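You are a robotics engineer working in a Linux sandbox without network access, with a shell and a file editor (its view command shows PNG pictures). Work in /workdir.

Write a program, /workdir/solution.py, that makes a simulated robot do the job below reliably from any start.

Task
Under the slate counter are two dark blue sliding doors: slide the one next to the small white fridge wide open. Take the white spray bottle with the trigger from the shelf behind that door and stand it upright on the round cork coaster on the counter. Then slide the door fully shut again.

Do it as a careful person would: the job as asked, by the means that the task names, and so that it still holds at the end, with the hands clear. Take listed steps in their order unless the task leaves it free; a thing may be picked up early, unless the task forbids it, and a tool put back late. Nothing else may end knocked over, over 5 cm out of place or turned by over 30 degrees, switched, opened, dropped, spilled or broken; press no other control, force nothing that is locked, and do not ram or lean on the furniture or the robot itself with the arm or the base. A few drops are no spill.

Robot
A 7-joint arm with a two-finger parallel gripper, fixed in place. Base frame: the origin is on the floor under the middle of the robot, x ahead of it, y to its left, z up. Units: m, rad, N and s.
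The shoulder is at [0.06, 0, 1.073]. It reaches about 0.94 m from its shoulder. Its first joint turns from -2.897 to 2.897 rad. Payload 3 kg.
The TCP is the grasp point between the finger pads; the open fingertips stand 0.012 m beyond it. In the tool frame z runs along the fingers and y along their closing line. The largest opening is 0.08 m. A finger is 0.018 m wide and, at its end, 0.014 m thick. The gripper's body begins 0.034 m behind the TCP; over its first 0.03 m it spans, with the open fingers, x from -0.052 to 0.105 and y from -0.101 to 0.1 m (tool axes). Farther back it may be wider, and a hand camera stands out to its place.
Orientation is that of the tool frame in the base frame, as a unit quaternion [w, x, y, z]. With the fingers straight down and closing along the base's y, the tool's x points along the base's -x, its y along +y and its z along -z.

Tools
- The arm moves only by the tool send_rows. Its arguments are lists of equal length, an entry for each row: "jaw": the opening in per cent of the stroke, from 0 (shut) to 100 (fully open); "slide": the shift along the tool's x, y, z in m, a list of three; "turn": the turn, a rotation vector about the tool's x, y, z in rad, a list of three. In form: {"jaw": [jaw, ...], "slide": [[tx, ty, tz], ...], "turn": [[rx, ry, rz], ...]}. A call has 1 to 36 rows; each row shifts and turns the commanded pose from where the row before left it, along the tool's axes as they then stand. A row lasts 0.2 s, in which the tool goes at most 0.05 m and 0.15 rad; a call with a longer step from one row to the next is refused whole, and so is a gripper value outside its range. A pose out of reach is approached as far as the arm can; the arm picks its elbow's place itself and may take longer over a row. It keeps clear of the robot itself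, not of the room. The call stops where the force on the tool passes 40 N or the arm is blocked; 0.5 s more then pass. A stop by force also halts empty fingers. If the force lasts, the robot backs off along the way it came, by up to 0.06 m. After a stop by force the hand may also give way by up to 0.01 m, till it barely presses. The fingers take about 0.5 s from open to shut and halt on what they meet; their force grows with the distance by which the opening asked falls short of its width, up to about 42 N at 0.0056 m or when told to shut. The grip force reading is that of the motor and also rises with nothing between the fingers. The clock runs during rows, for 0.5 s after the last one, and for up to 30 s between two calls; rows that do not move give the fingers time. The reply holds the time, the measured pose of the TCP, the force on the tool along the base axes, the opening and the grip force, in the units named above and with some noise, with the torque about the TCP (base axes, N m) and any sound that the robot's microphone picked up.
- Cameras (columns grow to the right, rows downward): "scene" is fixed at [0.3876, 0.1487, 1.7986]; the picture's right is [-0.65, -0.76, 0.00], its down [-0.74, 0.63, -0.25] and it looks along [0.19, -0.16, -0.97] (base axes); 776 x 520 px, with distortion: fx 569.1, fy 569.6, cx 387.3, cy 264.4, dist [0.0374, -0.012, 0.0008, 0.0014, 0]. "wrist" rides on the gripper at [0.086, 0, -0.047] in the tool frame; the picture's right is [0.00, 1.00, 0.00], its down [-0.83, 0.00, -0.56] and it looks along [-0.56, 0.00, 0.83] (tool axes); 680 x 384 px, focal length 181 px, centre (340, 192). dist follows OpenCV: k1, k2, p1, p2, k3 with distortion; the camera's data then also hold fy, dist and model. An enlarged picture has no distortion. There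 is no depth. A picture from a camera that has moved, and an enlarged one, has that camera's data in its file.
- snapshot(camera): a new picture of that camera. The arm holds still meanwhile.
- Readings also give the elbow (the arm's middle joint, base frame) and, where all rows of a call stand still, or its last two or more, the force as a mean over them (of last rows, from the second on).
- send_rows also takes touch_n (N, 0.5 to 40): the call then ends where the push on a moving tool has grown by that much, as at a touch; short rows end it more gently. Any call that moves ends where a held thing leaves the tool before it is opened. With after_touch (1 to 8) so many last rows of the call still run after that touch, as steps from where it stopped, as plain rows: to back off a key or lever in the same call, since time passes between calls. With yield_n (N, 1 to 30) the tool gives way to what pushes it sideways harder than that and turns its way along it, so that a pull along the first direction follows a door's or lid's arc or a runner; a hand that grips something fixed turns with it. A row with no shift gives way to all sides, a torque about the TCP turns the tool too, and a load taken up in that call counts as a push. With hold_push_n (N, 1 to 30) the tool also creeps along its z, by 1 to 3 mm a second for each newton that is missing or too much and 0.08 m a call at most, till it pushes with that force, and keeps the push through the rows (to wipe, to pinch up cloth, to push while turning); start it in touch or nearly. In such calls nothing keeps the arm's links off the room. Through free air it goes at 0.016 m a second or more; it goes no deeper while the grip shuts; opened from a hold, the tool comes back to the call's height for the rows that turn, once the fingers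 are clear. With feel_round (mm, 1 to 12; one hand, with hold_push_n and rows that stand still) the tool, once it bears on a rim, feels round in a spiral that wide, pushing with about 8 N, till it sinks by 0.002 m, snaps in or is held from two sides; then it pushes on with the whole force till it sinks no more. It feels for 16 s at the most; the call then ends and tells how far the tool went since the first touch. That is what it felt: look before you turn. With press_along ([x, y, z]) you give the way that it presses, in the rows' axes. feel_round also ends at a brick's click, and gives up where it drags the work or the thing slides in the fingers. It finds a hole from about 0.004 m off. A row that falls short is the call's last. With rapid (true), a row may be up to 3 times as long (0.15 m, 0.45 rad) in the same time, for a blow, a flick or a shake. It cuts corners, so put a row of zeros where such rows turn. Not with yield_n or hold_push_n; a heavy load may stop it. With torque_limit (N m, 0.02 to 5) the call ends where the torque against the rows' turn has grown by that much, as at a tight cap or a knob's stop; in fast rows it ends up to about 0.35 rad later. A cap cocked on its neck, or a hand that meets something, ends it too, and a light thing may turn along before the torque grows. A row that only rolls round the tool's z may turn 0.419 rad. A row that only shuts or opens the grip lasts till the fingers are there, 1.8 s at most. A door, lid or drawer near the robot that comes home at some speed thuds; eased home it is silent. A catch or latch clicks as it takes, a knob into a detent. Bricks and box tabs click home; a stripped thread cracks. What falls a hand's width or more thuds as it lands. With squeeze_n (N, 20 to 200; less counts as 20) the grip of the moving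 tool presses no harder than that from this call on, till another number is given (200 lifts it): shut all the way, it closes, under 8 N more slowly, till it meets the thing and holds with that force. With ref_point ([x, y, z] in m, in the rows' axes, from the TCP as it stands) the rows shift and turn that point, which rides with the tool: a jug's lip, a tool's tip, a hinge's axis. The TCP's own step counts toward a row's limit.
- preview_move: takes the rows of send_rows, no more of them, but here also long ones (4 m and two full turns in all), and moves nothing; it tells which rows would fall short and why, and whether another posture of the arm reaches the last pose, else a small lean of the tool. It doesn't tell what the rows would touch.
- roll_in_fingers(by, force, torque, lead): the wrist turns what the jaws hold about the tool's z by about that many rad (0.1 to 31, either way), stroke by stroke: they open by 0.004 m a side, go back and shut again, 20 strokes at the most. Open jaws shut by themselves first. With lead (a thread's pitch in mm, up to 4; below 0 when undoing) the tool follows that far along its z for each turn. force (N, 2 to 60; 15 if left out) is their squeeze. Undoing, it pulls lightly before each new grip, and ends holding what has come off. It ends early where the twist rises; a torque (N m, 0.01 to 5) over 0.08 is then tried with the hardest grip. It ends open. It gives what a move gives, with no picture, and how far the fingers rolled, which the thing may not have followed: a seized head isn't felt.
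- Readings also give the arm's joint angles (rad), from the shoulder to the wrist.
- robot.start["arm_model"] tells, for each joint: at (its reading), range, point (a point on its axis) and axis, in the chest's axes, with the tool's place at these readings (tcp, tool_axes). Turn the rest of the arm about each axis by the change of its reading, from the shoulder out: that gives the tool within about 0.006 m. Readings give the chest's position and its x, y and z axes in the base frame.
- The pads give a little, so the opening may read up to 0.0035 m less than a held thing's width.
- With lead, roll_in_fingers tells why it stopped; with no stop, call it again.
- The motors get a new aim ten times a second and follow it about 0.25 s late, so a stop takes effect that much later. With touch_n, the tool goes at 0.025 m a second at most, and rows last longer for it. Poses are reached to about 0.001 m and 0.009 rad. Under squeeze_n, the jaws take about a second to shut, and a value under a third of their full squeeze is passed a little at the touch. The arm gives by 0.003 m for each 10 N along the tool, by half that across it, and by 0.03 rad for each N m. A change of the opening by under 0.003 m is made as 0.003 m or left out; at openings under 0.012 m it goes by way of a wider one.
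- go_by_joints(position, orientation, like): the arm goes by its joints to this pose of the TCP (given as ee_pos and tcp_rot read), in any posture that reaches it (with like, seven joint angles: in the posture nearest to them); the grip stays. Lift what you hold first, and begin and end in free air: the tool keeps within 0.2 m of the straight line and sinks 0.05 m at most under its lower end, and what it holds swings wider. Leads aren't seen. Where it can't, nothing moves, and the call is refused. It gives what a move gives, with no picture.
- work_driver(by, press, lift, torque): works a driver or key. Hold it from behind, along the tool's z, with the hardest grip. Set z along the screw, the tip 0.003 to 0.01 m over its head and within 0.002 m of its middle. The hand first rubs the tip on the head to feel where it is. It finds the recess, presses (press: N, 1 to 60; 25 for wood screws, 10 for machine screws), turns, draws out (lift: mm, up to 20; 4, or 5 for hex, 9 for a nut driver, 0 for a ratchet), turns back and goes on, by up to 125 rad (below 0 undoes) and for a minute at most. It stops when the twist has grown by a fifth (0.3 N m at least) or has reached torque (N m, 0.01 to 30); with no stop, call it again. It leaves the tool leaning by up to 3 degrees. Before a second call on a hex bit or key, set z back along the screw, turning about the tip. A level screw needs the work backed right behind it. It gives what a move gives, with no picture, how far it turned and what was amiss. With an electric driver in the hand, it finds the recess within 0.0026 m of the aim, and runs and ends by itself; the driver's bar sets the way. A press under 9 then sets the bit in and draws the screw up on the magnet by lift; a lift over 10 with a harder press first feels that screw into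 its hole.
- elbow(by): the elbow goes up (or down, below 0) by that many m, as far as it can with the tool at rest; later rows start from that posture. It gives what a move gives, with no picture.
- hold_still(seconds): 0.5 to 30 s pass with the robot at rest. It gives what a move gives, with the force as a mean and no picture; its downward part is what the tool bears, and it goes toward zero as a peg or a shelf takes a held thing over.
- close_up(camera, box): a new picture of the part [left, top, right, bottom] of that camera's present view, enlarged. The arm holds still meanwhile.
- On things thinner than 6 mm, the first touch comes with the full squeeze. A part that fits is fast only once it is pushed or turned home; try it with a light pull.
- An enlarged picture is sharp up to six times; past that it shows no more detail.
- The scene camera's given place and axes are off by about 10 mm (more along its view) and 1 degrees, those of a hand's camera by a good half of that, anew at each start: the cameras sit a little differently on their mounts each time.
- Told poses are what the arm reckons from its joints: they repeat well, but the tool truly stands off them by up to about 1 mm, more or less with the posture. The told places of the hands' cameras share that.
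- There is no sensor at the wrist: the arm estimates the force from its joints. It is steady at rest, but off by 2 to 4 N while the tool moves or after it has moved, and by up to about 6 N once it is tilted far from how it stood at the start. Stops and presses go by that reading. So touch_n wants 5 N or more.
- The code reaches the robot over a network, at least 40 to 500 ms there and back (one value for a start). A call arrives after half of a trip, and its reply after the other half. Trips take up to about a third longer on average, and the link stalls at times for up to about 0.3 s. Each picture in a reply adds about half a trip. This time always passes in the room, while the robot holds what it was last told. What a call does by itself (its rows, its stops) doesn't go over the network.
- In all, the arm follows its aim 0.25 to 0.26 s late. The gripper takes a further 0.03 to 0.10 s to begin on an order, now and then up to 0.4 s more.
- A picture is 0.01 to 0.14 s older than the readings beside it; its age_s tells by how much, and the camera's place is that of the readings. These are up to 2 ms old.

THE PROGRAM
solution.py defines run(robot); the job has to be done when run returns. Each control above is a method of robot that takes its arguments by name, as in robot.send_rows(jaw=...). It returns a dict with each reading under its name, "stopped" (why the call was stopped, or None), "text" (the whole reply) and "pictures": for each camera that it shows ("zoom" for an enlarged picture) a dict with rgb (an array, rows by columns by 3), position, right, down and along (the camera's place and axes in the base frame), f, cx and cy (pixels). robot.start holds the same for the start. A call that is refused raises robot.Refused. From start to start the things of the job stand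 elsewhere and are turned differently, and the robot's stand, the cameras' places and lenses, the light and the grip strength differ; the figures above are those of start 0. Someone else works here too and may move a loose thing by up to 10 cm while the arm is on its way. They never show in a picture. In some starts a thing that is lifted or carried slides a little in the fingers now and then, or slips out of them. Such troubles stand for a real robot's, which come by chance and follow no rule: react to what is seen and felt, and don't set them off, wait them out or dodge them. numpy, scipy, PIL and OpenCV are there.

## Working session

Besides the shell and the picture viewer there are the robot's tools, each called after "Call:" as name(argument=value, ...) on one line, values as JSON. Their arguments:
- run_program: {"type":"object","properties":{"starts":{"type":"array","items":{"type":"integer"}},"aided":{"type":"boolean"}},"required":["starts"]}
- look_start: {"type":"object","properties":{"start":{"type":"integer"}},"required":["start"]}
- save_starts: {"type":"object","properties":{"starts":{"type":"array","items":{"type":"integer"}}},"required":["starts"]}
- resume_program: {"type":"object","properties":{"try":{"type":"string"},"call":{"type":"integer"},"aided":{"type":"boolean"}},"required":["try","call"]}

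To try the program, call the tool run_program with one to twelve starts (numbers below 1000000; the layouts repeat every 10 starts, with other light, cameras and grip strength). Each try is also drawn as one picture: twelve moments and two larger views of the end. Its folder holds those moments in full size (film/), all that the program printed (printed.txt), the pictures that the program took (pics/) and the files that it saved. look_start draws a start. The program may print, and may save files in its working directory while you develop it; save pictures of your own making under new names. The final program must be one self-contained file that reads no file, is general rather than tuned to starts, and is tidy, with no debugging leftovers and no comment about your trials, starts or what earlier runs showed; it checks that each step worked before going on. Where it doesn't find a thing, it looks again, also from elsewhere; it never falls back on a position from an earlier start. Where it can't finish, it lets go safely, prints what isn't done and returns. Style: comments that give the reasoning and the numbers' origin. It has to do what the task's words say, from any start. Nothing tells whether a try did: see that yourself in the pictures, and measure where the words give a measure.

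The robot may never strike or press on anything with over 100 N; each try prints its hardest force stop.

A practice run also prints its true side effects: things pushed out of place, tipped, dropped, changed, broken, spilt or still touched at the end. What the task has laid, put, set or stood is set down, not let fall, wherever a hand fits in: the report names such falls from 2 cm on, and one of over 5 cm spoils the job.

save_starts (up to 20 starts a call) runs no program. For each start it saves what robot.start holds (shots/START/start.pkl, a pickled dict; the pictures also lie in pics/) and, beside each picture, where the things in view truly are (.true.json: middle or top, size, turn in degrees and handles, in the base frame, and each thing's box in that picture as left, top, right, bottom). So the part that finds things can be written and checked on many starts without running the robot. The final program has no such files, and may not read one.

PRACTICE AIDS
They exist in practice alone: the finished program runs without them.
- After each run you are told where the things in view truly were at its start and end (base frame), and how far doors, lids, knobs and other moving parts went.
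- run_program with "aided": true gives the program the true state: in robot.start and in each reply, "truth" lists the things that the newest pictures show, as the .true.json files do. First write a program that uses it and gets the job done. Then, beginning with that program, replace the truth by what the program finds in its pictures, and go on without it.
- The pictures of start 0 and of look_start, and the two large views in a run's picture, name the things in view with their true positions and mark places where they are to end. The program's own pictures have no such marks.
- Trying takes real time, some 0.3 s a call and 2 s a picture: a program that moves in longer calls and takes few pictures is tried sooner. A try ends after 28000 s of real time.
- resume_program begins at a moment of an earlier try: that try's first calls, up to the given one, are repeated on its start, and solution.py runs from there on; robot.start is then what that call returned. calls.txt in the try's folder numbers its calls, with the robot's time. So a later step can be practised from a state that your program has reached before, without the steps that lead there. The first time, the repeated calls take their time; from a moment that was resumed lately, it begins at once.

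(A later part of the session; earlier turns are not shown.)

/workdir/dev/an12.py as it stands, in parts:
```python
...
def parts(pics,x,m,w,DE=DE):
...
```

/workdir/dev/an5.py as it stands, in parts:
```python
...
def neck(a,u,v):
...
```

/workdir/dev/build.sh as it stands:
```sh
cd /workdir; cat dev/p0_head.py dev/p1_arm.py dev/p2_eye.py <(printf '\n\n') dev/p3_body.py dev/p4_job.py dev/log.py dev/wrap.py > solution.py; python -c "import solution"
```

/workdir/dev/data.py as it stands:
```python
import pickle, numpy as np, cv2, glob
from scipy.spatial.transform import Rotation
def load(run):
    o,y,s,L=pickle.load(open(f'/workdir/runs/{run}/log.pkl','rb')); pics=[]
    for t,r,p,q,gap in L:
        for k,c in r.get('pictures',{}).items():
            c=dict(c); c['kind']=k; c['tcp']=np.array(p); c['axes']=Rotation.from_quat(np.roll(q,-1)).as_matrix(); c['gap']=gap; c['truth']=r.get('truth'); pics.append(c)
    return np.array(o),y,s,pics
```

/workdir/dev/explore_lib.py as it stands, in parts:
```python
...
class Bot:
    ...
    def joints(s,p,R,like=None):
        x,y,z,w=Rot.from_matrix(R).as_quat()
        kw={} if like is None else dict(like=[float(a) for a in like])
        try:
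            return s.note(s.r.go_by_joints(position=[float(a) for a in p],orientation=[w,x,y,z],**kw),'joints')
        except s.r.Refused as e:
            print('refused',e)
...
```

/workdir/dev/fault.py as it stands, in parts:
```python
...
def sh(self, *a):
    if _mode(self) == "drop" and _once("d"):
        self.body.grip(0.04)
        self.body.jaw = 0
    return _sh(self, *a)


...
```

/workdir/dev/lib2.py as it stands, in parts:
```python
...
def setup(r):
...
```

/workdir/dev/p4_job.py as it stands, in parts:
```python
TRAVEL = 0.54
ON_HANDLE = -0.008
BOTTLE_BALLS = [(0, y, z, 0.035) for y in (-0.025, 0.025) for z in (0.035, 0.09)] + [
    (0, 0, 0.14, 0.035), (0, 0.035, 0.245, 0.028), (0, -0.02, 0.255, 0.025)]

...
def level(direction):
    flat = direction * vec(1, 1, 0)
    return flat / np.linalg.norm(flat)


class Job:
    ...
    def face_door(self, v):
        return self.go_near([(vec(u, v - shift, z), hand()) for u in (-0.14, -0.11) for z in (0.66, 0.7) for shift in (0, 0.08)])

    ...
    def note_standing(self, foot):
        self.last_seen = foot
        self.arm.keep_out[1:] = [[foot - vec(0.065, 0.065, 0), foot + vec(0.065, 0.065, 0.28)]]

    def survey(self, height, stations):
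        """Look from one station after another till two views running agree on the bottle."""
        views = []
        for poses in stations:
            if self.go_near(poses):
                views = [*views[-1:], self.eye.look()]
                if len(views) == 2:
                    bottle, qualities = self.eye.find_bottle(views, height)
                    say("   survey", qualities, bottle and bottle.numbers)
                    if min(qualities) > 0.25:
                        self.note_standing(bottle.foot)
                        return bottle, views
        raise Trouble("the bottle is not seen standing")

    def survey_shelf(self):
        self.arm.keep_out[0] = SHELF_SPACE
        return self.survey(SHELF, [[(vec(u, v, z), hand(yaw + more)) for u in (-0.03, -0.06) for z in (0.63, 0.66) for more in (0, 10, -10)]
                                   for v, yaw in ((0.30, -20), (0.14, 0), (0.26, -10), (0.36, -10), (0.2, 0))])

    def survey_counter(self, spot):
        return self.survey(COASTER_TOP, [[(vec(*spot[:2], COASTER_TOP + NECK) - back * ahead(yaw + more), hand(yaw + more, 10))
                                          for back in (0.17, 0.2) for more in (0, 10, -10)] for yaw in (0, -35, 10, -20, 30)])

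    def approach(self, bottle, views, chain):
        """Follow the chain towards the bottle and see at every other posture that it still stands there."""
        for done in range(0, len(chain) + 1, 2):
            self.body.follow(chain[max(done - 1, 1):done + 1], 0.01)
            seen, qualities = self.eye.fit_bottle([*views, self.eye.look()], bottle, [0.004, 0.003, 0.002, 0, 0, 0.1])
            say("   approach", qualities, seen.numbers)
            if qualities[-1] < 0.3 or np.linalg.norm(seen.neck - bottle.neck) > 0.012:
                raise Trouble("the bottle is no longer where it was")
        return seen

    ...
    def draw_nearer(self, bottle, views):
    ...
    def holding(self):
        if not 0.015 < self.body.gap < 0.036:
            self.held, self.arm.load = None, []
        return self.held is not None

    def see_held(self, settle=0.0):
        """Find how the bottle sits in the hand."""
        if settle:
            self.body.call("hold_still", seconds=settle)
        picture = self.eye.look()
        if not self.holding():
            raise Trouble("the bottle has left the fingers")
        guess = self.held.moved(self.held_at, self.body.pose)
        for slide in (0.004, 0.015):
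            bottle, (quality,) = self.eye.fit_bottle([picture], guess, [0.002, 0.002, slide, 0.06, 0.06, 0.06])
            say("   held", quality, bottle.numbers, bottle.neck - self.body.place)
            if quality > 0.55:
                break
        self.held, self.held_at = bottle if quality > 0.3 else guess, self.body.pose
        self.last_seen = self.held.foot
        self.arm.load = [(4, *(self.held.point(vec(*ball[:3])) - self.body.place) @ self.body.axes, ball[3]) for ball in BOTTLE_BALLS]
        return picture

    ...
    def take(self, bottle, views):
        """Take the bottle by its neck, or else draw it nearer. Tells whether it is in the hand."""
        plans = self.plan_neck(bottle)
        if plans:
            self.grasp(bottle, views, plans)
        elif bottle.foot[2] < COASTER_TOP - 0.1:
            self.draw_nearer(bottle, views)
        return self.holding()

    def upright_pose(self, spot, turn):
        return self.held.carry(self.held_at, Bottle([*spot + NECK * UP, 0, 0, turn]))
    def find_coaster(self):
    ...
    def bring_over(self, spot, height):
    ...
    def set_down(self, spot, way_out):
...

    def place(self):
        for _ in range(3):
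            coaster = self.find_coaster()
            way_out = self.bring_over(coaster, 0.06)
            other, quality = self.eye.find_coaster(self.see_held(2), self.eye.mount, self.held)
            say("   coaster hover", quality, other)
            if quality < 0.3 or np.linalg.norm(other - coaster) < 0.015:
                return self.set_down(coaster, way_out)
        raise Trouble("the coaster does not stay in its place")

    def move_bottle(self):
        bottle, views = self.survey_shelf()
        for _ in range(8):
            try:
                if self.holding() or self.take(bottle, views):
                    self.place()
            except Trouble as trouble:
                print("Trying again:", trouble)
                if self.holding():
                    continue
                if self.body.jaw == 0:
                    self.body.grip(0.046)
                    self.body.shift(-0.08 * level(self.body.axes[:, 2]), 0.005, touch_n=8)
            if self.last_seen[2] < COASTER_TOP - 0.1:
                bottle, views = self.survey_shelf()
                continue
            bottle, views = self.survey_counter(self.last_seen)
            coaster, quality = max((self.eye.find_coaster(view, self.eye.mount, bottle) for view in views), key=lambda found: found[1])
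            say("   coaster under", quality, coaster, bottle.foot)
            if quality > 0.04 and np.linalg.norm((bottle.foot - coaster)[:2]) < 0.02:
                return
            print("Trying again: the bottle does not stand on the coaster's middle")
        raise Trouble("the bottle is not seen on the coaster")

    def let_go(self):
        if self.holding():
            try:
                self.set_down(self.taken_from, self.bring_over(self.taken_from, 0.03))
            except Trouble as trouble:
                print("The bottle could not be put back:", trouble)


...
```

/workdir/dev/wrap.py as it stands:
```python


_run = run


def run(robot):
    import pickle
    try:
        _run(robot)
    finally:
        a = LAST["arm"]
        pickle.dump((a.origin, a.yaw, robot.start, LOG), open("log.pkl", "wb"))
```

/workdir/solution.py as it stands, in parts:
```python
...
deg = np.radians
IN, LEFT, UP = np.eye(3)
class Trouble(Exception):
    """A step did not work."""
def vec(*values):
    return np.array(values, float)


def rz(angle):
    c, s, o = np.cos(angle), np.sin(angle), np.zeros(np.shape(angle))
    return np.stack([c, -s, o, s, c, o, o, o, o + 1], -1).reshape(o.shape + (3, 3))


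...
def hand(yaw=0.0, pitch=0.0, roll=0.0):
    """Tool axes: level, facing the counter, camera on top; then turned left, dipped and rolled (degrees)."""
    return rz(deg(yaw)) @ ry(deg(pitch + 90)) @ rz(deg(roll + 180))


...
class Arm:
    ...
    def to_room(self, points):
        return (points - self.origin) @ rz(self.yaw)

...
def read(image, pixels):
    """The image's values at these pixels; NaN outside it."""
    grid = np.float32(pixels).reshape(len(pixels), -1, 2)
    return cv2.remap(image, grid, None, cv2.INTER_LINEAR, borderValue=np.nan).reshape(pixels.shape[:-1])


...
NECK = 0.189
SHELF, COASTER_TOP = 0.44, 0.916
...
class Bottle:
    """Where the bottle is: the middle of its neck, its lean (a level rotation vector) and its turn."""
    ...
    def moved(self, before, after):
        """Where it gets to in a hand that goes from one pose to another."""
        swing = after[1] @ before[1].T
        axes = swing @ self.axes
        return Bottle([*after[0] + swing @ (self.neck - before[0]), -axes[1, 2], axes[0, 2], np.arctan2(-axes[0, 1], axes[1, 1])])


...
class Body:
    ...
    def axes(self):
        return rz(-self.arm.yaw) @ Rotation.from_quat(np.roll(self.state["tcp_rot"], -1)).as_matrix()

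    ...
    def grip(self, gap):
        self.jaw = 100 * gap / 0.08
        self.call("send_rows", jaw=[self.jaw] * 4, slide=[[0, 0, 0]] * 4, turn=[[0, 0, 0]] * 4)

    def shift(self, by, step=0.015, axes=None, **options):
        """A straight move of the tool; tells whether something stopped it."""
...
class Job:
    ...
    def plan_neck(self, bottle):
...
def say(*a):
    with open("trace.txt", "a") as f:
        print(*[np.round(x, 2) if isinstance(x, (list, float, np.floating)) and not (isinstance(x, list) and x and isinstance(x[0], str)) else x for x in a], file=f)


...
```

```bash
cd /workdir; python - <<'E'
s=open('dev/p4_job.py').read()
def rep(a,b):
    global s
    assert s.count(a)==1,(a,s.count(a))
    s=s.replace(a,b)
rep("for shift in (0, 0.08)])","for shift in (0, 0.08, 0.15)])")
rep("if min(qualities) > 0.25:","if min(qualities) > 0.6:")
rep("if qualities[-1] < 0.3 or np.linalg.norm(seen.neck - bottle.neck) > 0.012:","if qualities[-1] < 0.6 or np.linalg.norm(seen.neck - bottle.neck) > 0.012 or abs(seen.turn - bottle.turn) > 0.3:")
rep("""        if not 0.015 < self.body.gap < 0.036:
            self.held, self.arm.load = None, []
""","""        if self.held and self.body.gap < 0.012:
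            u, v, z = self.held.moved(self.held_at, self.body.pose).foot
            self.note_standing(vec(u, v, SHELF if z < UNDER_COUNTER else COASTER_TOP))
""")
rep("""        self.last_seen = foot
        self.arm.keep""","""        self.held, self.arm.load, self.last_seen = None, [], foot
        self.arm.keep""")
rep("if quality > 0.55:\n                break","if quality > 0.7:\n                break")
rep("bottle if quality > 0.3 else guess","bottle if quality > 0.45 else guess")
rep("        self.last_seen = self.held.foot\n","")
rep("""            if not self.holding():
                body.grip(0.046)
""","""            if not self.holding():
                if body.gap > 0.005:
                    body.grip(0.046)
""")
rep("""        self.held, self.arm.load = None, []
        self.note_standing(spot)
        body.grip(0.037)
        body.shift((spot[2] + NECK - 0.002 - body.place[2]) * UP, 0.003, touch_n=8)
        body.grip(0.065)
        body.shift(-0.06 * level(body.axes[:, 2]), 0.01)
""","""        neck = np.clip(self.held.neck[2], spot[2] + NECK - 0.007, spot[2] + NECK)
        self.note_standing(spot)
        body.grip(0.039)
        body.shift((neck - 0.003 - body.place[2]) * UP, 0.003, touch_n=8)
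        body.grip(0.065)
        body.shift(-0.06 * level(body.axes[:, 2]) - 0.015 * UP, 0.01)
""")
i=s.index("    def place(self):"); j=s.index("    def let_go")
s=s[:i]+'''    def place(self):
        for _ in range(3):
            try:
                coaster = self.find_coaster()
                way_out = self.bring_over(coaster, 0.06)
                other, quality = self.eye.find_coaster(self.see_held(2), self.eye.mount, self.held)
                say("   coaster hover", quality, other)
                if quality > 0.3 and np.linalg.norm(other - coaster) > 0.015:
                    raise Trouble("the coaster is no longer where it was")
                return self.set_down(coaster, way_out)
            except Trouble as trouble:
                print("Trying again:", trouble)
                if not self.holding():
                    self.body.shift(-0.08 * level(self.body.axes[:, 2]), 0.005, touch_n=8)
                    return
        raise Trouble("the bottle could not be set down on the coaster")

    def on_coaster(self, bottle, views):
        coaster, quality = max((self.eye.find_coaster(view, self.eye.mount, bottle) for view in views), key=lambda found: found[1])
        say("   coaster under", quality, coaster, bottle.foot)
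        return quality > 0.04 and np.linalg.norm((bottle.foot - coaster)[:2]) < 0.02

    def move_bottle(self):
        bottle, views = self.survey_shelf()
        for _ in range(8):
            try:
                self.take(bottle, views)
            except Trouble as trouble:
                print("Trying again:", trouble)
            if self.holding():
                self.place()
            if self.last_seen[2] < UNDER_COUNTER:
                bottle, views = self.survey_shelf()
            else:
                bottle, views = self.survey_counter(self.last_seen)
                if self.on_coaster(bottle, views):
                    return
                print("Trying again: the bottle does not stand on the coaster's middle")
        raise Trouble("the bottle is not seen on the coaster")

'''+s[j:]
rep('''        """Take the bottle by its neck, or else draw it nearer. Tells whether it is in the hand."""''','''        """Take the bottle by its neck, or else draw it nearer."""''')
rep("""            self.draw_nearer(bottle, views)
        return self.holding()
""","""            self.draw_nearer(bottle, views)
        else:
            raise Trouble("the neck is out of the arm's reach")
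""")
s=s.replace("COASTER_TOP - 0.1","UNDER_COUNTER").replace("ON_HANDLE = -0.008\n","ON_HANDLE = -0.008\nUNDER_COUNTER = 0.8\n")
open('dev/p4_job.py','w').write(s)
s=open('dev/fault.py').read()
rep("""        self.body.grip(0.04)
        self.body.jaw = 0
""","""        b = self.body
        b.shift(-0.012 * UP, 0.004)
        b.grip(0.046)
        b.shift(-0.04 * level(b.axes[:, 2]), 0.01)
        b.grip(0)
""")
open('dev/fault.py','w').write(s)
E
bash dev/build.sh; cat dev/fault.py >> solution.py; python -c "import solution"; python - <<'E'
exec(open('/workdir/dev/lib2.py').read())
np.set_printoptions(precision=3)
for k in range(10):
    r=[d for d in sorted(glob.glob('/workdir/runs/014_*')) if int(d.split('start')[1])%10==k] or [d for d in sorted(glob.glob('/workdir/runs/013_*')) if int(d.split('start')[1])%10==k]
    s,P,b,e,a=setup(r[0].split('/')[-1])
    bt=[t for w in P for t in w['truth'] or [] if t['name']=='desengordurante bottle'][0]
    co=[t for w in P for t in w['truth'] or [] if 'coaster' in t['name']][0]
    print(k,'yaw %.0f'%np.degrees(a.yaw),'shoulder',a.to_room(a.shoulder),'bottle',a.to_room(np.array(bt['centre'])),'%.0f'%(bt['yaw']+90-np.degrees(a.yaw)),'coaster',a.to_room(np.array(co['centre'])))
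E
```

```text
0 yaw 0 shoulder [-0.578  0.218  1.073] bottle [0.198 0.118 0.575] -0 coaster [0.095 0.247 0.913]
1 yaw 45 shoulder [-0.496  0.374  1.073] bottle [0.231 0.117 0.575] -0 coaster [0.18  0.253 0.913]
2 yaw -45 shoulder [-0.497 -0.038  1.073] bottle [0.212 0.135 0.575] -0 coaster [0.192 0.271 0.913]
3 yaw -0 shoulder [-0.628  0.367  1.073] bottle [0.212 0.133 0.575] 0 coaster [0.162 0.258 0.913]
4 yaw -0 shoulder [-0.578  0.217  1.073] bottle [0.212 0.103 0.575] 0 coaster [0.136 0.253 0.913]
5 yaw 0 shoulder [-0.628  0.269  1.073] bottle [0.195 0.117 0.575] -0 coaster [0.089 0.285 0.913]
6 yaw 42 shoulder [-0.603  0.096  1.073] bottle [0.204 0.144 0.575] 3 coaster [0.133 0.294 0.913]
7 yaw 0 shoulder [-0.578  0.22   1.073] bottle [0.192 0.118 0.575] -0 coaster [0.172 0.25  0.913]
8 yaw 45 shoulder [-0.546  0.224  1.073] bottle [0.221 0.117 0.575] 0 coaster [0.187 0.255 0.913]
9 yaw -0 shoulder [-0.579  0.267  1.073] bottle [0.211 0.105 0.575] 0 coaster [0.19  0.258 0.913]
```

Call:
run_program(starts=[64,66,68,69,62,60], aided=true)

```text
start 64: the program ran to its end; ended at 238 s after 154 calls; force stops 0; side effects: none; picture: runs/016_start64/film.png
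truly, at the start (base frame, m): shelf cupboard sliding door middle [0.658, 0.07, 0.441], slid to 0.0 (shut 0.0, open 0.54); cork coaster middle [0.774, 0.034, 0.913], turned 170.0 degrees
truly, at the end (base frame, m): shelf cupboard sliding door middle [0.658, 0.07, 0.441], slid to -0.0 (shut 0.0, open 0.54); desengordurante bottle middle [0.783, 0.037, 1.051], turned -99.0 degrees; cork coaster middle [0.774, 0.034, 0.913], turned 170.0 degrees; small fridge door middle [0.655, -0.556, 0.451], turned to 0.0 degrees (shut 0.0, open 112.0)
truly, parts that move: shelf cupboard sliding door slides from 0 (shut) to 540 (open) mm: 0 at the start, 0 to 540 on the way, -0 at the end; small fridge door turns from 0 (shut) to 112 (open) degrees: 0 at the start, 0 to 0 on the way, 0 at the end; sink cupboard sliding door slides from 0 (shut) to 540 (open) mm: 0 at the start, 0 to 0 on the way, 0 at the end; desengordurante bottle trigger turns from 0 (shut) to 20 (open) degrees: -0 at the start, -0 to -0 on the way, -0 at the end
Trying again: the bottle has left the fingers
Done: the bottle stands on the coaster and the door is shut.

start 66: the program ran to its end; ended at 283 s after 177 calls; force stops 0; side effects: none; picture: runs/016_start66/film.png
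truly, at the start (base frame, m): shelf cupboard sliding door middle [0.381, 0.551, 0.441], slid to 0.0 (shut 0.0, open 0.54); cork coaster middle [0.472, 0.641, 0.913], turned 113.0 degrees
truly, at the end (base frame, m): shelf cupboard sliding door middle [0.381, 0.551, 0.441], slid to -0.0 (shut 0.0, open 0.54); desengordurante bottle middle [0.48, 0.645, 1.051], turned -78.0 degrees; cork coaster middle [0.478, 0.639, 0.913], turned 113.0 degrees; small fridge door middle [0.821, 0.106, 0.451], turned to 0.0 degrees (shut 0.0, open 112.0)
truly, parts that move: shelf cupboard sliding door slides from 0 (shut) to 540 (open) mm: 0 at the start, 0 to 540 on the way, -0 at the end; small fridge door turns from 0 (shut) to 112 (open) degrees: 0 at the start, 0 to 0 on the way, 0 at the end; sink cupboard sliding door slides from 0 (shut) to 540 (open) mm: 0 at the start, 0 to 0 on the way, 0 at the end; desengordurante bottle trigger turns from 0 (shut) to 20 (open) degrees: -0 at the start, -0 to -0 on the way, -0 at the end
Trying again: the bottle does not stand on the coaster's middle
Done: the bottle stands on the coaster and the door is shut.

start 68: the program ran to its end; ended at 297 s after 165 calls; force stops 0; side effects: none; picture: runs/016_start68/film.png
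truly, at the start (base frame, m): shelf cupboard sliding door middle [0.416, 0.445, 0.441], slid to 0.0 (shut 0.0, open 0.54); cork coaster middle [0.557, 0.539, 0.913], turned 98.0 degrees
truly, at the end (base frame, m): shelf cupboard sliding door middle [0.416, 0.445, 0.441], slid to -0.0 (shut 0.0, open 0.54); desengordurante bottle middle [0.562, 0.547, 1.051], turned -65.0 degrees; cork coaster middle [0.557, 0.539, 0.913], turned 98.0 degrees; small fridge door middle [0.856, 0.0, 0.451], turned to 0.0 degrees (shut 0.0, open 112.0)
truly, parts that move: shelf cupboard sliding door slides from 0 (shut) to 540 (open) mm: 0 at the start, 0 to 540 on the way, -0 at the end; small fridge door turns from 0 (shut) to 112 (open) degrees: 0 at the start, 0 to 0 on the way, 0 at the end; sink cupboard sliding door slides from 0 (shut) to 540 (open) mm: 0 at the start, 0 to 0 on the way, 0 at the end; desengordurante bottle trigger turns from 0 (shut) to 20 (open) degrees: -0 at the start, -0 to -0 on the way, -0 at the end
Done: the bottle stands on the coaster and the door is shut.

start 69: the program ran to its end; ended at 298 s after 172 calls; force stops 0; side effects: none; picture: runs/016_start69/film.png
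truly, at the start (base frame, m): shelf cupboard sliding door middle [0.658, 0.02, 0.441], slid to 0.0 (shut 0.0, open 0.54); cork coaster middle [0.829, -0.01, 0.913], turned -53.0 degrees; lid middle [0.92, 0.27, 1.143], turned -110.0 degrees
truly, at the end (base frame, m): shelf cupboard sliding door middle [0.658, 0.02, 0.441], slid to 0.0 (shut 0.0, open 0.54); desengordurante bottle middle [0.837, -0.006, 1.051], turned -125.0 degrees; cork coaster middle [0.829, -0.01, 0.913], turned -53.0 degrees
truly, parts that move: shelf cupboard sliding door slides from 0 (shut) to 540 (open) mm: 0 at the start, 0 to 540 on the way, 0 at the end; small fridge door turns from 0 (shut) to 112 (open) degrees: 0 at the start, 0 to 0 on the way, 0 at the end; sink cupboard sliding door slides from 0 (shut) to 540 (open) mm: 0 at the start, 0 to 0 on the way, 0 at the end; desengordurante bottle trigger turns from 0 (shut) to 20 (open) degrees: -0 at the start, -0 to -0 on the way, -0 at the end
Trying again: the bottle does not stand on the coaster's middle
Done: the bottle stands on the coaster and the door is shut.

start 62: the program ran to its end; ended at 122 s after 96 calls; force stops 0; side effects: none; picture: runs/016_start62/film.png
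truly, at the start (base frame, m): shelf cupboard sliding door middle [0.657, -0.133, 0.441], slid to 0.0 (shut 0.0, open 0.54); cork coaster middle [0.767, -0.264, 0.913], turned -152.0 degrees
truly, at the end (base frame, m): shelf cupboard sliding door middle [1.038, 0.249, 0.441], slid to 0.54 (shut 0.0, open 0.54); desengordurante bottle middle [0.685, -0.38, 0.575], turned -125.0 degrees; cork coaster middle [0.767, -0.264, 0.913], turned -152.0 degrees; desengordurante bottle trigger middle [0.706, -0.351, 0.665], turned to -0.0 degrees (shut 0.0, open 20.0); sponge middle [0.785, -0.247, 0.456]; sponge middle [0.87, -0.163, 0.456]; sponge middle [0.955, -0.078, 0.456]
truly, parts that move: shelf cupboard sliding door slides from 0 (shut) to 540 (open) mm: 0 at the start, 0 to 540 on the way, 540 at the end; small fridge door turns from 0 (shut) to 112 (open) degrees: 0 at the start, 0 to 0 on the way, 0 at the end; sink cupboard sliding door slides from 0 (shut) to 540 (open) mm: 0 at the start, 0 to 0 on the way, 0 at the end; desengordurante bottle trigger turns from 0 (shut) to 20 (open) degrees: -0 at the start, -0 to -0 on the way, -0 at the end
Trying again: the coaster was not found (fault)
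Trying again: the coaster was not found (fault)
Trying again: the coaster was not found (fault)
Not done: stand the bottle on the coaster, slide the door shut, take the hand well clear (the bottle could not be set down on the coaster).

start 60: the program ran to its end; ended at 252 s after 173 calls; force stops 0; side effects: none; picture: runs/016_start60/film.png
truly, at the start (base frame, m): shelf cupboard sliding door middle [0.658, 0.07, 0.441], slid to 0.0 (shut 0.0, open 0.54); cork coaster middle [0.733, 0.03, 0.913], turned 102.0 degrees
truly, at the end (base frame, m): shelf cupboard sliding door middle [0.658, 0.07, 0.441], slid to -0.0 (shut 0.0, open 0.54); desengordurante bottle middle [0.741, 0.032, 1.051], turned -135.0 degrees; cork coaster middle [0.733, 0.03, 0.913], turned 102.0 degrees; small fridge door middle [0.655, -0.556, 0.451], turned to 0.0 degrees (shut 0.0, open 112.0)
truly, parts that move: shelf cupboard sliding door slides from 0 (shut) to 540 (open) mm: 0 at the start, 0 to 540 on the way, -0 at the end; small fridge door turns from 0 (shut) to 112 (open) degrees: 0 at the start, 0 to 0 on the way, 0 at the end; sink cupboard sliding door slides from 0 (shut) to 540 (open) mm: 0 at the start, 0 to 0 on the way, 0 at the end; desengordurante bottle trigger turns from 0 (shut) to 20 (open) degrees: -0 at the start, -0 to -0 on the way, -0 at the end
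Trying again: the bottle does not stand on the coaster's middle
Done: the bottle stands on the coaster and the door is shut.
```

```bash
cd /workdir; cat dev/an27.py; python dev/an27.py 016; python dev/sum.py 016 | cut -d'|' -f1; grep -h -i "thud\|sound" runs/016_*/trace.txt | cut -c1-50,140-330; tail -22 runs/016_start64/trace.txt | cut -c1-200
```

```text
import sys,glob,pickle,re,numpy as np
exec(open('/workdir/dev/p0_head.py').read())
np.set_printoptions(precision=0,suppress=True,linewidth=200)
num=lambda s:np.array([float(x) for x in re.findall(r'-?\d+\.?\d*(?:e-?\d+)?',s)])
for r in sorted(glob.glob('/workdir/runs/%s_*'%sys.argv[1])):
    o,y,s,L=pickle.load(open(r+'/log.pkl','rb')); room=lambda p:(np.array(p)-o)@rz(y)
    t=[t for t in s['truth'] if 'shelf cupboard' in t['name']][0]; v=np.array(t['axis']); ty=np.arctan2(-v[0],v[1])
    last={t['name']:t for x in L for t in x[1].get('truth') or []}
    c=room(last['cork coaster']['centre']); b=last['desengordurante bottle']; tr=deg(b['yaw']+90)-y; f=room(b['centre'])-rz(tr)@vec(0,.0025,0)
    T=open(r+'/trace.txt').read().split('\n'); w=[num(l) for l in T if 'coaster wrist' in l]
    H=[room(x[2]) for x in L if 0.011<x[4]<0.013]
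    k=int(np.argmax([h[1] for h in H])); k2=max(i for i,h in enumerate(H) if h[1]>0.535)
    print(r.split('_')[1],'yaw err %.2f'%np.degrees(y-ty),'handle',room(t['handles'][0])[:2]*1e3,'| u open',np.array([H[0][0],H[k][0]])*1e3,'shut',np.array([H[k2][0],H[-1][0]])*1e3,'| coaster est',(w[-1][1:3]-c[:2])*1e3,'foot-est (fwd,left)',((f-[*w[-1][1:3],0])@rz(tr))[:2]*1e3,'total %.0f'%(np.linalg.norm((f-c)[:2])*1e3))
start60 yaw err 0.09 handle [ 0. -2.] | u open [-8. -8.] shut [-8. -8.] | coaster est [ 2. -0.] foot-est (fwd,left) [3. 3.] total 6
start62 yaw err 0.02 handle [-2. -1.] | u open [-9. -9.] shut [-9. -9.] | coaster est [-0.  1.] foot-est (fwd,left) [  -1. -146.] total 145
start64 yaw err 0.07 handle [-0. -1.] | u open [-8. -8.] shut [-8. -8.] | coaster est [ 2. -1.] foot-est (fwd,left) [6. 2.] total 9
start66 yaw err 0.04 handle [-1. -1.] | u open [-8. -8.] shut [-7. -8.] | coaster est [1. 1.] foot-est (fwd,left) [4. 1.] total 4
start68 yaw err 0.03 handle [-1. -1.] | u open [-9. -9.] shut [-8. -8.] | coaster est [ 2. -0.] foot-est (fwd,left) [6. 2.] total 8
start69 yaw err -0.00 handle [-0. -1.] | u open [-8. -8.] shut [-9. -9.] | coaster est [ 1. -1.] foot-est (fwd,left) [3. 6.] total 7
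start60  sv 0.98 0.92 0.94 ap 0.94 held 0.92 slid -11 cl 0.018 sl 0.03 F 10 tilt 5 sc 1.00 wr 0.98 ho 0.00 un 0.30 sc 0.30 wr 0.99 ho 0.00 un 0.20 
start62  sv 0.96 ap 0.99 held 0.92 slid -2 cl 0.006 sl 0.08 F 10 tilt 2 sc 1.00 wr 0.99 sc 1.00 wr 0.99 sc 0.99 wr 0.99  
start64  sv 0.98 0.99 0.96 ap 0.98 held 0.89 slid -3 cl 0.014 sl 0.02 F 12 tilt 2 sc 0.95 wr 0.98 ho 0.00 un 0.24 
start66  sv 0.96 0.93 0.93 ap 0.96 held 0.94 slid -11 cl 0.023 sl 0.05 F 12 tilt 4 sc 0.98 wr 0.98 ho 0.00 un 0.79 sc 0.97 wr 0.96 ho 0.00 un 0.16 
start68  sv 0.98 0.91 ap 0.98 held 0.90 slid -2 cl 0.009 sl 0.04 F 12 tilt 2 sc 1.00 wr 1.00 ho 0.00 un 0.25 
start69  sv 0.97 0.80 0.81 ap 0.84 held 0.77 slid -3 cl 0.017 sl 0.02 F 11 tilt 6 sc 1.00 wr 1.00 ho 0.00 un 0.26 sc 0.99 wr 1.00 ho 0.00 un 0.19 
167 send_ro 244.9 [-0.0078 -0.0009  0.6148] F [3.2_n': 10} stopped in row 15: the force on the tool changed by as much as was asked; the commanded pose now lies on the row's line, as far along as the tool got ['heard: thud']
171 send_ro 275.1 [-0.0078 -0.0006  0.6135] F [-0.uch_n': 10} stopped in row 14: the force on the tool changed by as much as was asked; the commanded pose now lies on the row's line, as far along as the tool got ['heard: thud']
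159 send_ro 288.1 [-0.0083 -0.0009  0.6155] F [-3.uch_n': 10} stopped in row 16: the force on the tool changed by as much as was asked; the commanded pose now lies on the row's line, as far along as the tool got ['heard: thud']
134 send_ro 206.4 [-0.0075  0.5389  0.6152] F [-4.5 -1.9  3.5] gap 0.01 q [ 1.16  1.5  -0.44  1.53 -2.    1.22  0.08] cl 0.079 sl 0.23 {}  
135 go_by_j 207.5 [-0.0075  0.5389  0.6152] F [-3.  -0.5  2.6] gap 0.01 q [ 1.1   1.48 -0.38  1.53 -2.06  1.26  0.06] cl 0.079 sl 0.25 off 0.01  
136 send_ro 209.2 [-0.0074  0.4726  0.6152] F [0.6 7.8 4.4] gap 0.01 q [ 1.1   1.46 -0.42  1.67 -2.11  1.29  0.2 ] cl 0.080 sl 0.26 {}  
137 go_by_j 210.3 [-0.0074  0.4725  0.6152] F [-1.5  1.2  4.3] gap 0.01 q [ 1.    1.42 -0.33  1.68 -2.2   1.37  0.15] cl 0.080 sl 0.31 off 0.01  
138 send_ro 212.1 [-0.0075  0.4064  0.6153] F [-1.7  6.6  3. ] gap 0.01 q [ 0.98  1.43 -0.38  1.78 -2.25  1.4   0.28] cl 0.095 sl 0.30 {}  
139 go_by_j 213.2 [-0.0075  0.4064  0.6154] F [-2.2  0.3  3.2] gap 0.01 q [ 0.88  1.39 -0.3   1.79 -2.33  1.47  0.23] cl 0.093 sl 0.34 off 0.01  
140 send_ro 214.9 [-0.0075  0.3398  0.6155] F [-2.9  7.1  4.2] gap 0.01 q [ 0.85  1.41 -0.36  1.87 -2.38  1.5   0.34] cl 0.132 sl 0.31 {}  
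141 send_ro 216.7 [-0.0076  0.2695  0.6154] F [-3.9  6.4  5.7] gap 0.01 q [ 0.8   1.46 -0.42  1.91 -2.43  1.54  0.46] cl 0.129 sl 0.27 {}  
142 go_by_j 217.7 [-0.0076  0.2695  0.6154] F [-2.2  0.4  4.9] gap 0.01 q [ 0.75  1.43 -0.39  1.92 -2.48  1.57  0.42] cl 0.126 sl 0.30 off 0.02  
143 send_ro 219.4 [-0.0076  0.2026  0.6154] F [-3.2  7.6  3.5] gap 0.01 q [ 0.7   1.49 -0.46  1.93 -2.52  1.6   0.52] cl 0.125 sl 0.24 {}  
144 send_ro 221.2 [-0.0076  0.1332  0.6154] F [-3.5  7.4  2.5] gap 0.01 q [ 0.62  1.56 -0.53  1.92 -2.57  1.64  0.62] cl 0.124 sl 0.17 {}  
145 go_by_j 222.2 [-0.0076  0.133   0.6154] F [-2.6  1.3  2.1] gap 0.01 q [ 0.56  1.52 -0.49  1.92 -2.64  1.67  0.56] cl 0.120 sl 0.21 off 0.02  
146 send_ro 224.0 [-0.0075  0.0659  0.6153] F [-3.3  7.7  4. ] gap 0.01 q [ 0.48  1.59 -0.56  1.87 -2.68  1.69  0.65] cl 0.112 sl 0.13 {}  
147 send_ro 225.6 [-0.0076  0.016   0.6155] F [-3.8  7.1  4.6] gap 0.01 q [ 0.41  1.65 -0.62  1.82 -2.71  1.7   0.7 ] cl 0.088 sl 0.07 {}  
148 send_ro 229.2 [-0.0077 -0.0001  0.6154] F [-1.  -0.4  3.7] gap 0.01 q [ 0.38  1.66 -0.64  1.8  -2.73  1.7   0.71] cl 0.083 sl 0.06 {'touch_n': 10} stopped in row 15: the force on the tool changed 
149 send_ro 230.8 [-0.0077 -0.0001  0.6154] F [-1.6  0.3  4.5] gap 0.01 q [ 0.38  1.66 -0.64  1.8  -2.73  1.7   0.71] cl 0.083 sl 0.06 {'touch_n': 10} stopped in row 4: the force on the tool changed b
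150 go_by_j 231.8 [-0.0077 -0.0001  0.6154] F [-1.7  0.9  3.7] gap 0.01 q [ 0.4   1.68 -0.64  1.8  -2.71  1.7   0.72] cl 0.083 sl 0.05 off 0.02  
151 send_ro 233.7 [-0.0077 -0.0002  0.6154] F [-1.3 -0.4  3.8] gap 0.02 q [ 0.4   1.68 -0.64  1.8  -2.71  1.7   0.72] cl 0.083 sl 0.05 {}  
152 send_ro 235.5 [-0.048  -0.0005  0.6159] F [-0.1  1.6  4.2] gap 0.02 q [ 0.42  1.68 -0.62  1.9  -2.68  1.78  0.75] cl 0.115 sl 0.05 {}  
153 snapshot
   handle 1.99 -0.14
154 go_by_j 237.4 [-0.1393  0.0198  0.6599] F [-2.6  1.2  4.3] gap 0.02 q [ 0.56  1.56 -0.58  2.29 -2.66  1.92  0.83] cl 0.051 sl 0.16 off 0.00  
```

```bash
cd /workdir; export OMP_NUM_THREADS=1 OPENBLAS_NUM_THREADS=1; cat > dev/cov.py <<'E'
import sys,pickle,time; sys.path.insert(0,'/workdir')
import solution as S, numpy as np
from solution import *
STANDS=[(0,-0.578,0.218),(45,-0.496,0.374),(-45,-0.497,-0.038),(0,-0.628,0.367),None,(0,-0.628,0.269),(42,-0.603,0.096),None,(45,-0.546,0.224),(0,-0.579,0.267)]
class R:
    start=pickle.load(open('/workdir/shots/0/start.pkl','rb'))
class Got(Exception): pass
def mk(st):
    j=Job(R); a=j.arm; a.yaw=deg(st[0]); a.origin=(a.shoulder-rz(a.yaw)@vec(st[1],st[2],0))*vec(1,1,0)
    def tr(plans):
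        raise Got(plans)
    j.travel=tr; j.body.grip=lambda g:None
    return j
def code(j,b):
    if j.plan_neck(b): return 'N'
    try: j.draw_nearer(b,[])
    except Got as g: return 'd' if g.args[0] else '.'
if __name__=='__main__':
  for k in eval(sys.argv[1]):
    j=mk(STANDS[k]); print('layout',k,'rows u .15 .19 .23 .27 .30; cols v .18 .14 .10 .07')
    for u in (0.15,0.19,0.23,0.27,0.30):
        print('  ',u,' '.join(code(j,Bottle([u,v,SHELF+NECK,0,0,0])) for v in (0.18,0.14,0.10,0.07)),flush=True)
E
bash dev/build.sh; (timeout 570 python dev/cov.py "[0,1,2,3]" > /tmp/a.txt & timeout 570 python dev/cov.py "[5,6,8,9]" > /tmp/b.txt; wait); paste /tmp/a.txt /tmp/b.txt | cut -c1-150
```

```text
layout 0 rows u .15 .19 .23 .27 .30; cols v .18 .14 .10 .07	layout 5 rows u .15 .19 .23 .27 .30; cols v .18 .14 .10 .07
   0.15 N N N N	   0.15 N N N N
   0.19 N N N N	   0.19 N N d d
   0.23 N N N N	   0.23 d d d .
   0.27 d d d d	   0.27 . . . .
   0.3 . . . .	   0.3 . . . .
layout 1 rows u .15 .19 .23 .27 .30; cols v .18 .14 .10 .07	layout 6 rows u .15 .19 .23 .27 .30; cols v .18 .14 .10 .07
   0.15 N N N N	   0.15 N N N N
   0.19 N N N N	   0.19 N N N N
   0.23 N N N N	   0.23 d d d d
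   0.27 d d d d	   0.27 . . . .
   0.3 . . . .	   0.3 . . . .
layout 2 rows u .15 .19 .23 .27 .30; cols v .18 .14 .10 .07	layout 8 rows u .15 .19 .23 .27 .30; cols v .18 .14 .10 .07
   0.15 N N N N	   0.15 N N N N
   0.19 N N N N	   0.19 N N N N
   0.23 N N N N	   0.23 N N N N
   0.27 . . . .	   0.27 . d d d
   0.3 . . . .	   0.3 . . . .
layout 3 rows u .15 .19 .23 .27 .30; cols v .18 .14 .10 .07	layout 9 rows u .15 .19 .23 .27 .30; cols v .18 .14 .10 .07
   0.15 N N N d	   0.15 N N N N
   0.19 d d d d	   0.19 N N N N
   0.23 . . . .	   0.23 N N d d
   0.27 . . . .	   0.27 d d d d
   0.3 . . . .	   0.3 . . . .
```

```bash
cd /workdir; python - <<'E'
import glob,pickle,numpy as np,os
n=0
for f in sorted(glob.glob('/workdir/runs/*/log.pkl')):
    try: o,y,s,L=pickle.load(open(f,'rb'))
    except Exception as e: continue
    n+=1
    first={}; 
    T=[(0,s.get('truth'))]+[(i+1,x[1].get('truth')) for i,x in enumerate(L)]
    for i,tr in T:
        for t in tr or []:
            k=t['name']
            if 'door' in k or 'trigger' in k or k in('sponge','lid') or 'centre' not in t: continue
            c=np.array(t['centre'])
            if k not in first: first[k]=c
            elif np.linalg.norm(c-first[k])>0.012:
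                if 'desengord' in k:
                    if L[i-1][4]>0.033: print(f.split('/')[3],k,i,first[k],c)
                    first[k]=np.full(3,np.nan)
                else: print(f.split('/')[3],k,i,first[k],c); first[k]=c
print(n)
E
```

```text
56
```

```bash
mkdir -p /workdir/fin; cd /workdir/fin; cat > a.py <<'E'
"""Slide the door by the fridge open, stand the spray bottle on the coaster, and slide the door shut.

Places are in the kitchen frame, which is found from the pictures. Its origin is on the floor under the handle of
the shut door; u points into the counter, v to the left (the way the door opens) and z up. Lengths are in m, forces
in N, and angles in rad, but for the hand's yaw, pitch and roll, which are in degrees. The sizes of furniture,
bottle and coaster were measured on them; those of the robot come from its description.

Arm plans postures, Body makes the robot's calls, Eye finds things in pictures, and Job holds the steps.
"""
import cv2
import numpy as np
from scipy.spatial.transform import Rotation

deg = np.radians
IN, LEFT, UP = np.eye(3)


class Trouble(Exception):
    """A step did not work."""


# ---------------------------------------------------------------- geometry

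def vec(*values):
    return np.array(values, float)


def rz(angle):
    c, s, o = np.cos(angle), np.sin(angle), np.zeros(np.shape(angle))
    return np.stack([c, -s, o, s, c, o, o, o, o + 1], -1).reshape(o.shape + (3, 3))


def ry(angle):
    c, s, o = np.cos(angle), np.sin(angle), np.zeros(np.shape(angle))
    return np.stack([c, o, s, o, o + 1, o, -s, o, c], -1).reshape(o.shape + (3, 3))


def wrap(angle):
    return (angle + np.pi) % (2 * np.pi) - np.pi


def turned(rotation_vector):
    return Rotation.from_rotvec(rotation_vector).as_matrix()


def hand(yaw=0.0, pitch=0.0, roll=0.0):
    """Tool axes: level, facing the counter, camera on top; then turned left, dipped and rolled."""
    return rz(deg(yaw)) @ ry(deg(pitch + 90)) @ rz(deg(roll + 180))


def ahead(yaw):
    return rz(deg(yaw)) @ IN


def level(direction):
    flat = direction * vec(1, 1, 0)
    return flat / np.linalg.norm(flat)


def line(*corners, step=0.03):
    """Points along a polyline, at most `step` apart."""
    points = [corners[0]]
    for a, b in zip(corners, corners[1:]):
        points.extend(np.linspace(a, b, 1 + max(1, int(np.ceil(np.linalg.norm(b - a) / step))))[1:])
    return points


def box(u0, u1, v0, v1, z0, z1):
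    return [[u0, v0, z0], [u1, v1, z1]]


def box_distance(points, boxes):
    """Distance to the nearest box; negative inside one."""
    d = np.maximum(boxes[:, 0] - points[..., None, :], points[..., None, :] - boxes[:, 1])
    return (np.linalg.norm(np.maximum(d, 0), axis=-1) + np.minimum(d.max(-1), 0)).min(-1)


def tube(radius, low, high):
    """Corners of an upright cylinder."""
    return np.array([(radius * np.cos(a), radius * np.sin(a), z)
                     for a in deg(np.arange(0, 360, 24)) for z in (low, high)])


def slab(half, *outline):
    """Corners of a plate with this (y, z) outline that reaches `half` either way along x."""
    return np.array([(x, y, z) for y, z in outline for x in (-half, half)])


# ---------------------------------------------------------------- measured sizes

SHELF, COASTER_TOP = 0.44, 0.916  # the coaster is 6 mm thick and lies on a counter 0.91 high
UNDER_COUNTER = 0.8               # a foot lower than this is in the cupboard
TRAVEL = 0.54                     # of the door, from stop to stop
ON_HANDLE = -0.008                # u of the TCP on the handle: the fingertips stay 8 mm off the door's stile

# What the arm keeps clear of. Loose things are boxed generously.
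ROOM = np.array([
    box(-0.025, 1, -2, 2, 0.87, 0.91),      # counter slab
    box(-0.02, 0.04, -2, 2, 0.825, 0.9),    # rail under it
    box(-0.025, 1, -2, -0.032, 0, 0.9),     # fridge and frame post
    box(-0.08, 0, -0.68, -0.55, 0.3, 0.9),  # fridge handle
    box(-0.02, 1, 0.51, 2, 0, 0.9),         # both doors, when open
    box(0.09, 1, -2, 2, 0, 0.40),           # under the shelf
    box(0.30, 1, -2, 2, 0.9, 1.25),         # things along the wall
    box(0.23, 1, 0.47, 2, 0.9, 1.2),        # dish soap
    box(0.15, 1, -2, 0.08, 0.9, 1.25),      # big basket
    box(0.55, 1, -2, 2, 0, 3),              # wall
    box(-3, 1, -2, -1.0, 0, 3),             # stove
    box(-1.1, -0.58, 0.66, 1.15, 0, 0.95),  # chair
])
# Entered only on straight, slow paths: the doorway while the door is at work, else the space over the shelf.
DOORWAY, SHELF_SPACE = box(-0.02, 1, -2, 2, 0, 0.9), box(0.08, 1, -2, 2, 0, 0.9)
# The robot's own plate, column, camera mast and first link, in the base frame.
STAND = np.array([box(-0.21, 0.17, -0.15, 0.22, 0.69, 0.745), box(-0.08, 0.08, -0.05, 0.11, 0, 0.7),
                  box(-0.2, -0.14, 0.14, 0.2, 0.7, 2.5), box(-0.04, 0.14, -0.08, 0.08, 0.7, 1.14)])

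# Upright edges of the shut front: u, v, lower and upper end, and whether light and blue rise towards the right.
DOOR_EDGES = np.array([
    (-0.0050, 0.0055, 0.50, 0.62, 0.5, -1),   # the handle
    (-0.0072, -0.0055, 0.50, 0.62, -1, 0),
    (0.0162, -0.0100, 0.45, 0.78, 1, -0.5),   # the door's stile; these three move with the door
    (0.0121, -0.0286, 0.45, 0.78, -1, 0),     # the gap beside it
    (-0.0140, -0.0324, 0.45, 0.78, 1, 0),     # the frame post
    (-0.0143, -0.0615, 0.45, 0.78, 0.5, -1),  # the white fridge
    (-0.0098, 0.5855, 0.30, 0.70, -1, 0),     # the near end of the other door
    (0.0046, 0.5842, 0.30, 0.70, -1, 0),
    (0.0127, 0.5787, 0.30, 0.70, 1, 1),
])

# One finger in tool axes, y counted from its pad: its outline, and the edges where the dark pad meets lighter ground.
FINGER = slab(0.0105, (0, 0.012), (0.0145, 0.012), (0, -0.005), (0.012, -0.04), (0.036, -0.04))
FINGER_EDGES = np.array([
    [(0.0100, 0.0094, -0.0043), (0.0088, 0.0097, 0.0120)], [(-0.0069, 0.0080, -0.0047), (0.0101, 0.0081, -0.0047)],
    [(0.0088, 0.0097, 0.0120), (0.0097, 0.0145, 0.0111)], [(0.0097, 0.0145, 0.0111), (0.0097, 0.0145, -0.0042)]])

# The bottle, from the middle of its foot, with y towards the nozzle. It is told from all else by its teal parts.
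TEAL_PARTS = [
    tube(0.0161, 0.2086, 0.2247),                                                         # collar
    tube(0.0102, 0.2247, 0.245),                                                          # stem
    slab(0.005, (0.0315, 0.252), (0.0395, 0.252), (0.0395, 0.222), (0.0468, 0.222)),      # trigger, upper half
    slab(0.005, (0.0395, 0.2015), (0.0445, 0.2015), (0.0395, 0.222), (0.0468, 0.222)),    # trigger, lower half
    slab(0.0072, (0.0445, 0.2523), (0.0445, 0.2673), (0.0579, 0.2523), (0.0579, 0.2673)),  # nozzle
]
HEAD = slab(0.0102, (-0.03, 0.269), (0.0444, 0.269), (0.0444, 0.2494), (0.0147, 0.2386), (-0.035, 0.2386))
BODY = np.vstack([tube(1, 0, 0.1) * vec(0.032, 0.056, 1), tube(0.016, 0.18, 0.22)])
BOTTLE_BALLS = [(0, y, z, 0.035) for y in (-0.025, 0.025) for z in (0.035, 0.09)] + [
    (0, 0, 0.14, 0.035), (0, 0.035, 0.245, 0.028), (0, -0.02, 0.255, 0.025)]
# At this height the 0.03 wide neck takes a finger between the shoulder (0.18) and the trigger's tip (0.2015),
# and the collar above keeps the bottle from sliding through the grip.
NECK = 0.189
NOZZLE = vec(0, 0.057, 0.26)  # the middle of its front face


# ---------------------------------------------------------------- planning

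class Arm:
    """Kinematics and planning. The robot does not keep clear of the room, so each posture is chosen here."""

    # Shoulder to elbow, elbow to wrist, wrist to TCP: the steps between the joints' points in arm_model.
    UPPER, FORE, TOOL = vec(0.0825, 0, 0.316), vec(-0.0825, 0, 0.384), vec(-0.088, 0, 0.207)
    STRETCHED = np.arctan2(UPPER[0], UPPER[2]) - np.arctan2(FORE[0], FORE[2])
    # Balls that cover the links and the hand: index into frames(), centre in that frame, radius.
    LINKS = [(0, -0.07, 0, -0.11, 0.065), (0, 0, -0.055, 0, 0.068), (0, 0, 0, 0, 0.068), (0, 0, 0.055, 0, 0.068),
             (1, -0.07, 0, 0.09, 0.062), (2, 0, 0, -0.22, 0.06), (2, 0, 0.04, -0.17, 0.048),
             (2, 0, 0.07, -0.115, 0.04), (2, 0, 0.082, -0.06, 0.046), (2, 0, 0.075, 0, 0.057),
             (2, 0, 0.035, 0, 0.057), (2, 0, -0.008, 0, 0.055), (3, -0.088, 0, -0.04, 0.048),
             (3, -0.088, 0, 0.01, 0.05), (3, -0.088, 0, 0.06, 0.05), (4, 0.04, -0.045, -0.125, 0.036)]
    HAND = [(4, 0, y, -0.067, 0.038) for y in (-0.072, -0.025, 0.025, 0.072)] + [
        (4, 0.088, 0, -0.066, 0.024), (4, 0, 0.045, -0.01, 0.024), (4, 0, -0.045, -0.01, 0.024)]

    def __init__(self, start):
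        self.low, self.high = np.array(start["arm_model"]["range"]).T
        self.shoulder = np.array(start["chest position"]) + start["arm_model"]["point"][0]
        self.origin, self.yaw = np.zeros(3), 0.0  # of the kitchen frame in the base frame; Eye finds them
        self.keep_out = [DOORWAY]                 # further boxes for routes; a standing bottle's comes second
        self.load = []                            # balls for what the hand holds
        self.dice = np.random.default_rng(0)

    def to_base(self, points):
        return points @ rz(-self.yaw) + self.origin

    def to_room(self, points):
        return (points - self.origin) @ rz(self.yaw)

    def frames(self, q):
        """(place, axes) of upper arm, elbow, forearm, wrist and tool, for any stack of postures."""
        upper = rz(q[..., 0] - self.yaw) @ ry(q[..., 1]) @ rz(q[..., 2])
        bent = upper @ ry(q[..., 3])
        fore = bent @ rz(q[..., 4])
        last = fore @ ry(q[..., 5])
        elbow = self.to_room(self.shoulder) + upper @ self.UPPER
        wrist = elbow + bent @ self.FORE
        tool = wrist + last @ self.TOOL, last @ rz(q[..., 6])
        return (elbow, upper), (elbow, bent), (wrist, fore), (wrist, last), tool

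    def postures(self, place, axes):
        """All postures for a tool pose: the last joint is swept, the other six follow in closed form."""
        q7 = np.arange(self.low[6], self.high[6], 0.02)
        last = axes @ rz(-q7)
        reach = place - last @ self.TOOL - self.to_room(self.shoulder)
        a, b = np.linalg.norm(self.UPPER), np.linalg.norm(self.FORE)
        with np.errstate(invalid="ignore"):  # out of reach gives NaN, which the last line drops
            q4 = self.STRETCHED + np.arccos(((reach ** 2).sum(1) - a * a - b * b) / (2 * a * b))
            d4 = ry(-q4) @ self.UPPER + self.FORE      # shoulder to wrist, in the axes of joint 4
            d6 = np.einsum("nji,nj->ni", last, reach)  # the same in those of joint 6
            spread = np.arccos(d4[:, 2] / np.hypot(d6[:, 0], d6[:, 2]))
        found = []
        for side in (1, -1):
            q6 = wrap(side * spread - np.arctan2(d6[:, 0], d6[:, 2]))
            d5 = np.einsum("nij,nj->ni", ry(q6), d6)
            q5 = wrap(np.arctan2(0, d4[:, 0]) - np.arctan2(d5[:, 1], d5[:, 0]))
            r = rz(self.yaw) @ last @ ry(-q6) @ rz(-q5) @ ry(-q4)  # left to the shoulder's z-y-z joints
            for s in (1, -1):
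                found.append(np.stack([np.arctan2(s * r[:, 1, 2], s * r[:, 0, 2]),
                                       s * np.arccos(r[:, 2, 2].clip(-1, 1)),
                                       np.arctan2(s * r[:, 2, 1], -s * r[:, 2, 0]), q4, q5, q6, q7], 1))
        q = np.vstack(found)
        return q[self.slack(q) > 0.012]  # poses are reached to 0.009 rad

    def slack(self, q):
        """Angle left to the nearest joint limit or to the stretched elbow."""
        return np.minimum(np.minimum(q - self.low, self.high - q).min(-1), q[..., 3] - self.STRETCHED)

    def clearance(self, q, with_hand=True, also=()):
        """Least distance of arm, hand and load from the room, the stand and the arm itself."""
        frames, balls = self.frames(q), self.LINKS + self.HAND + self.load
        centres = np.stack([frames[k][0] + frames[k][1] @ vec(x, y, z) for k, x, y, z, _ in balls], -2)
        radii, n = np.array(balls)[:, 4], len(self.LINKS)
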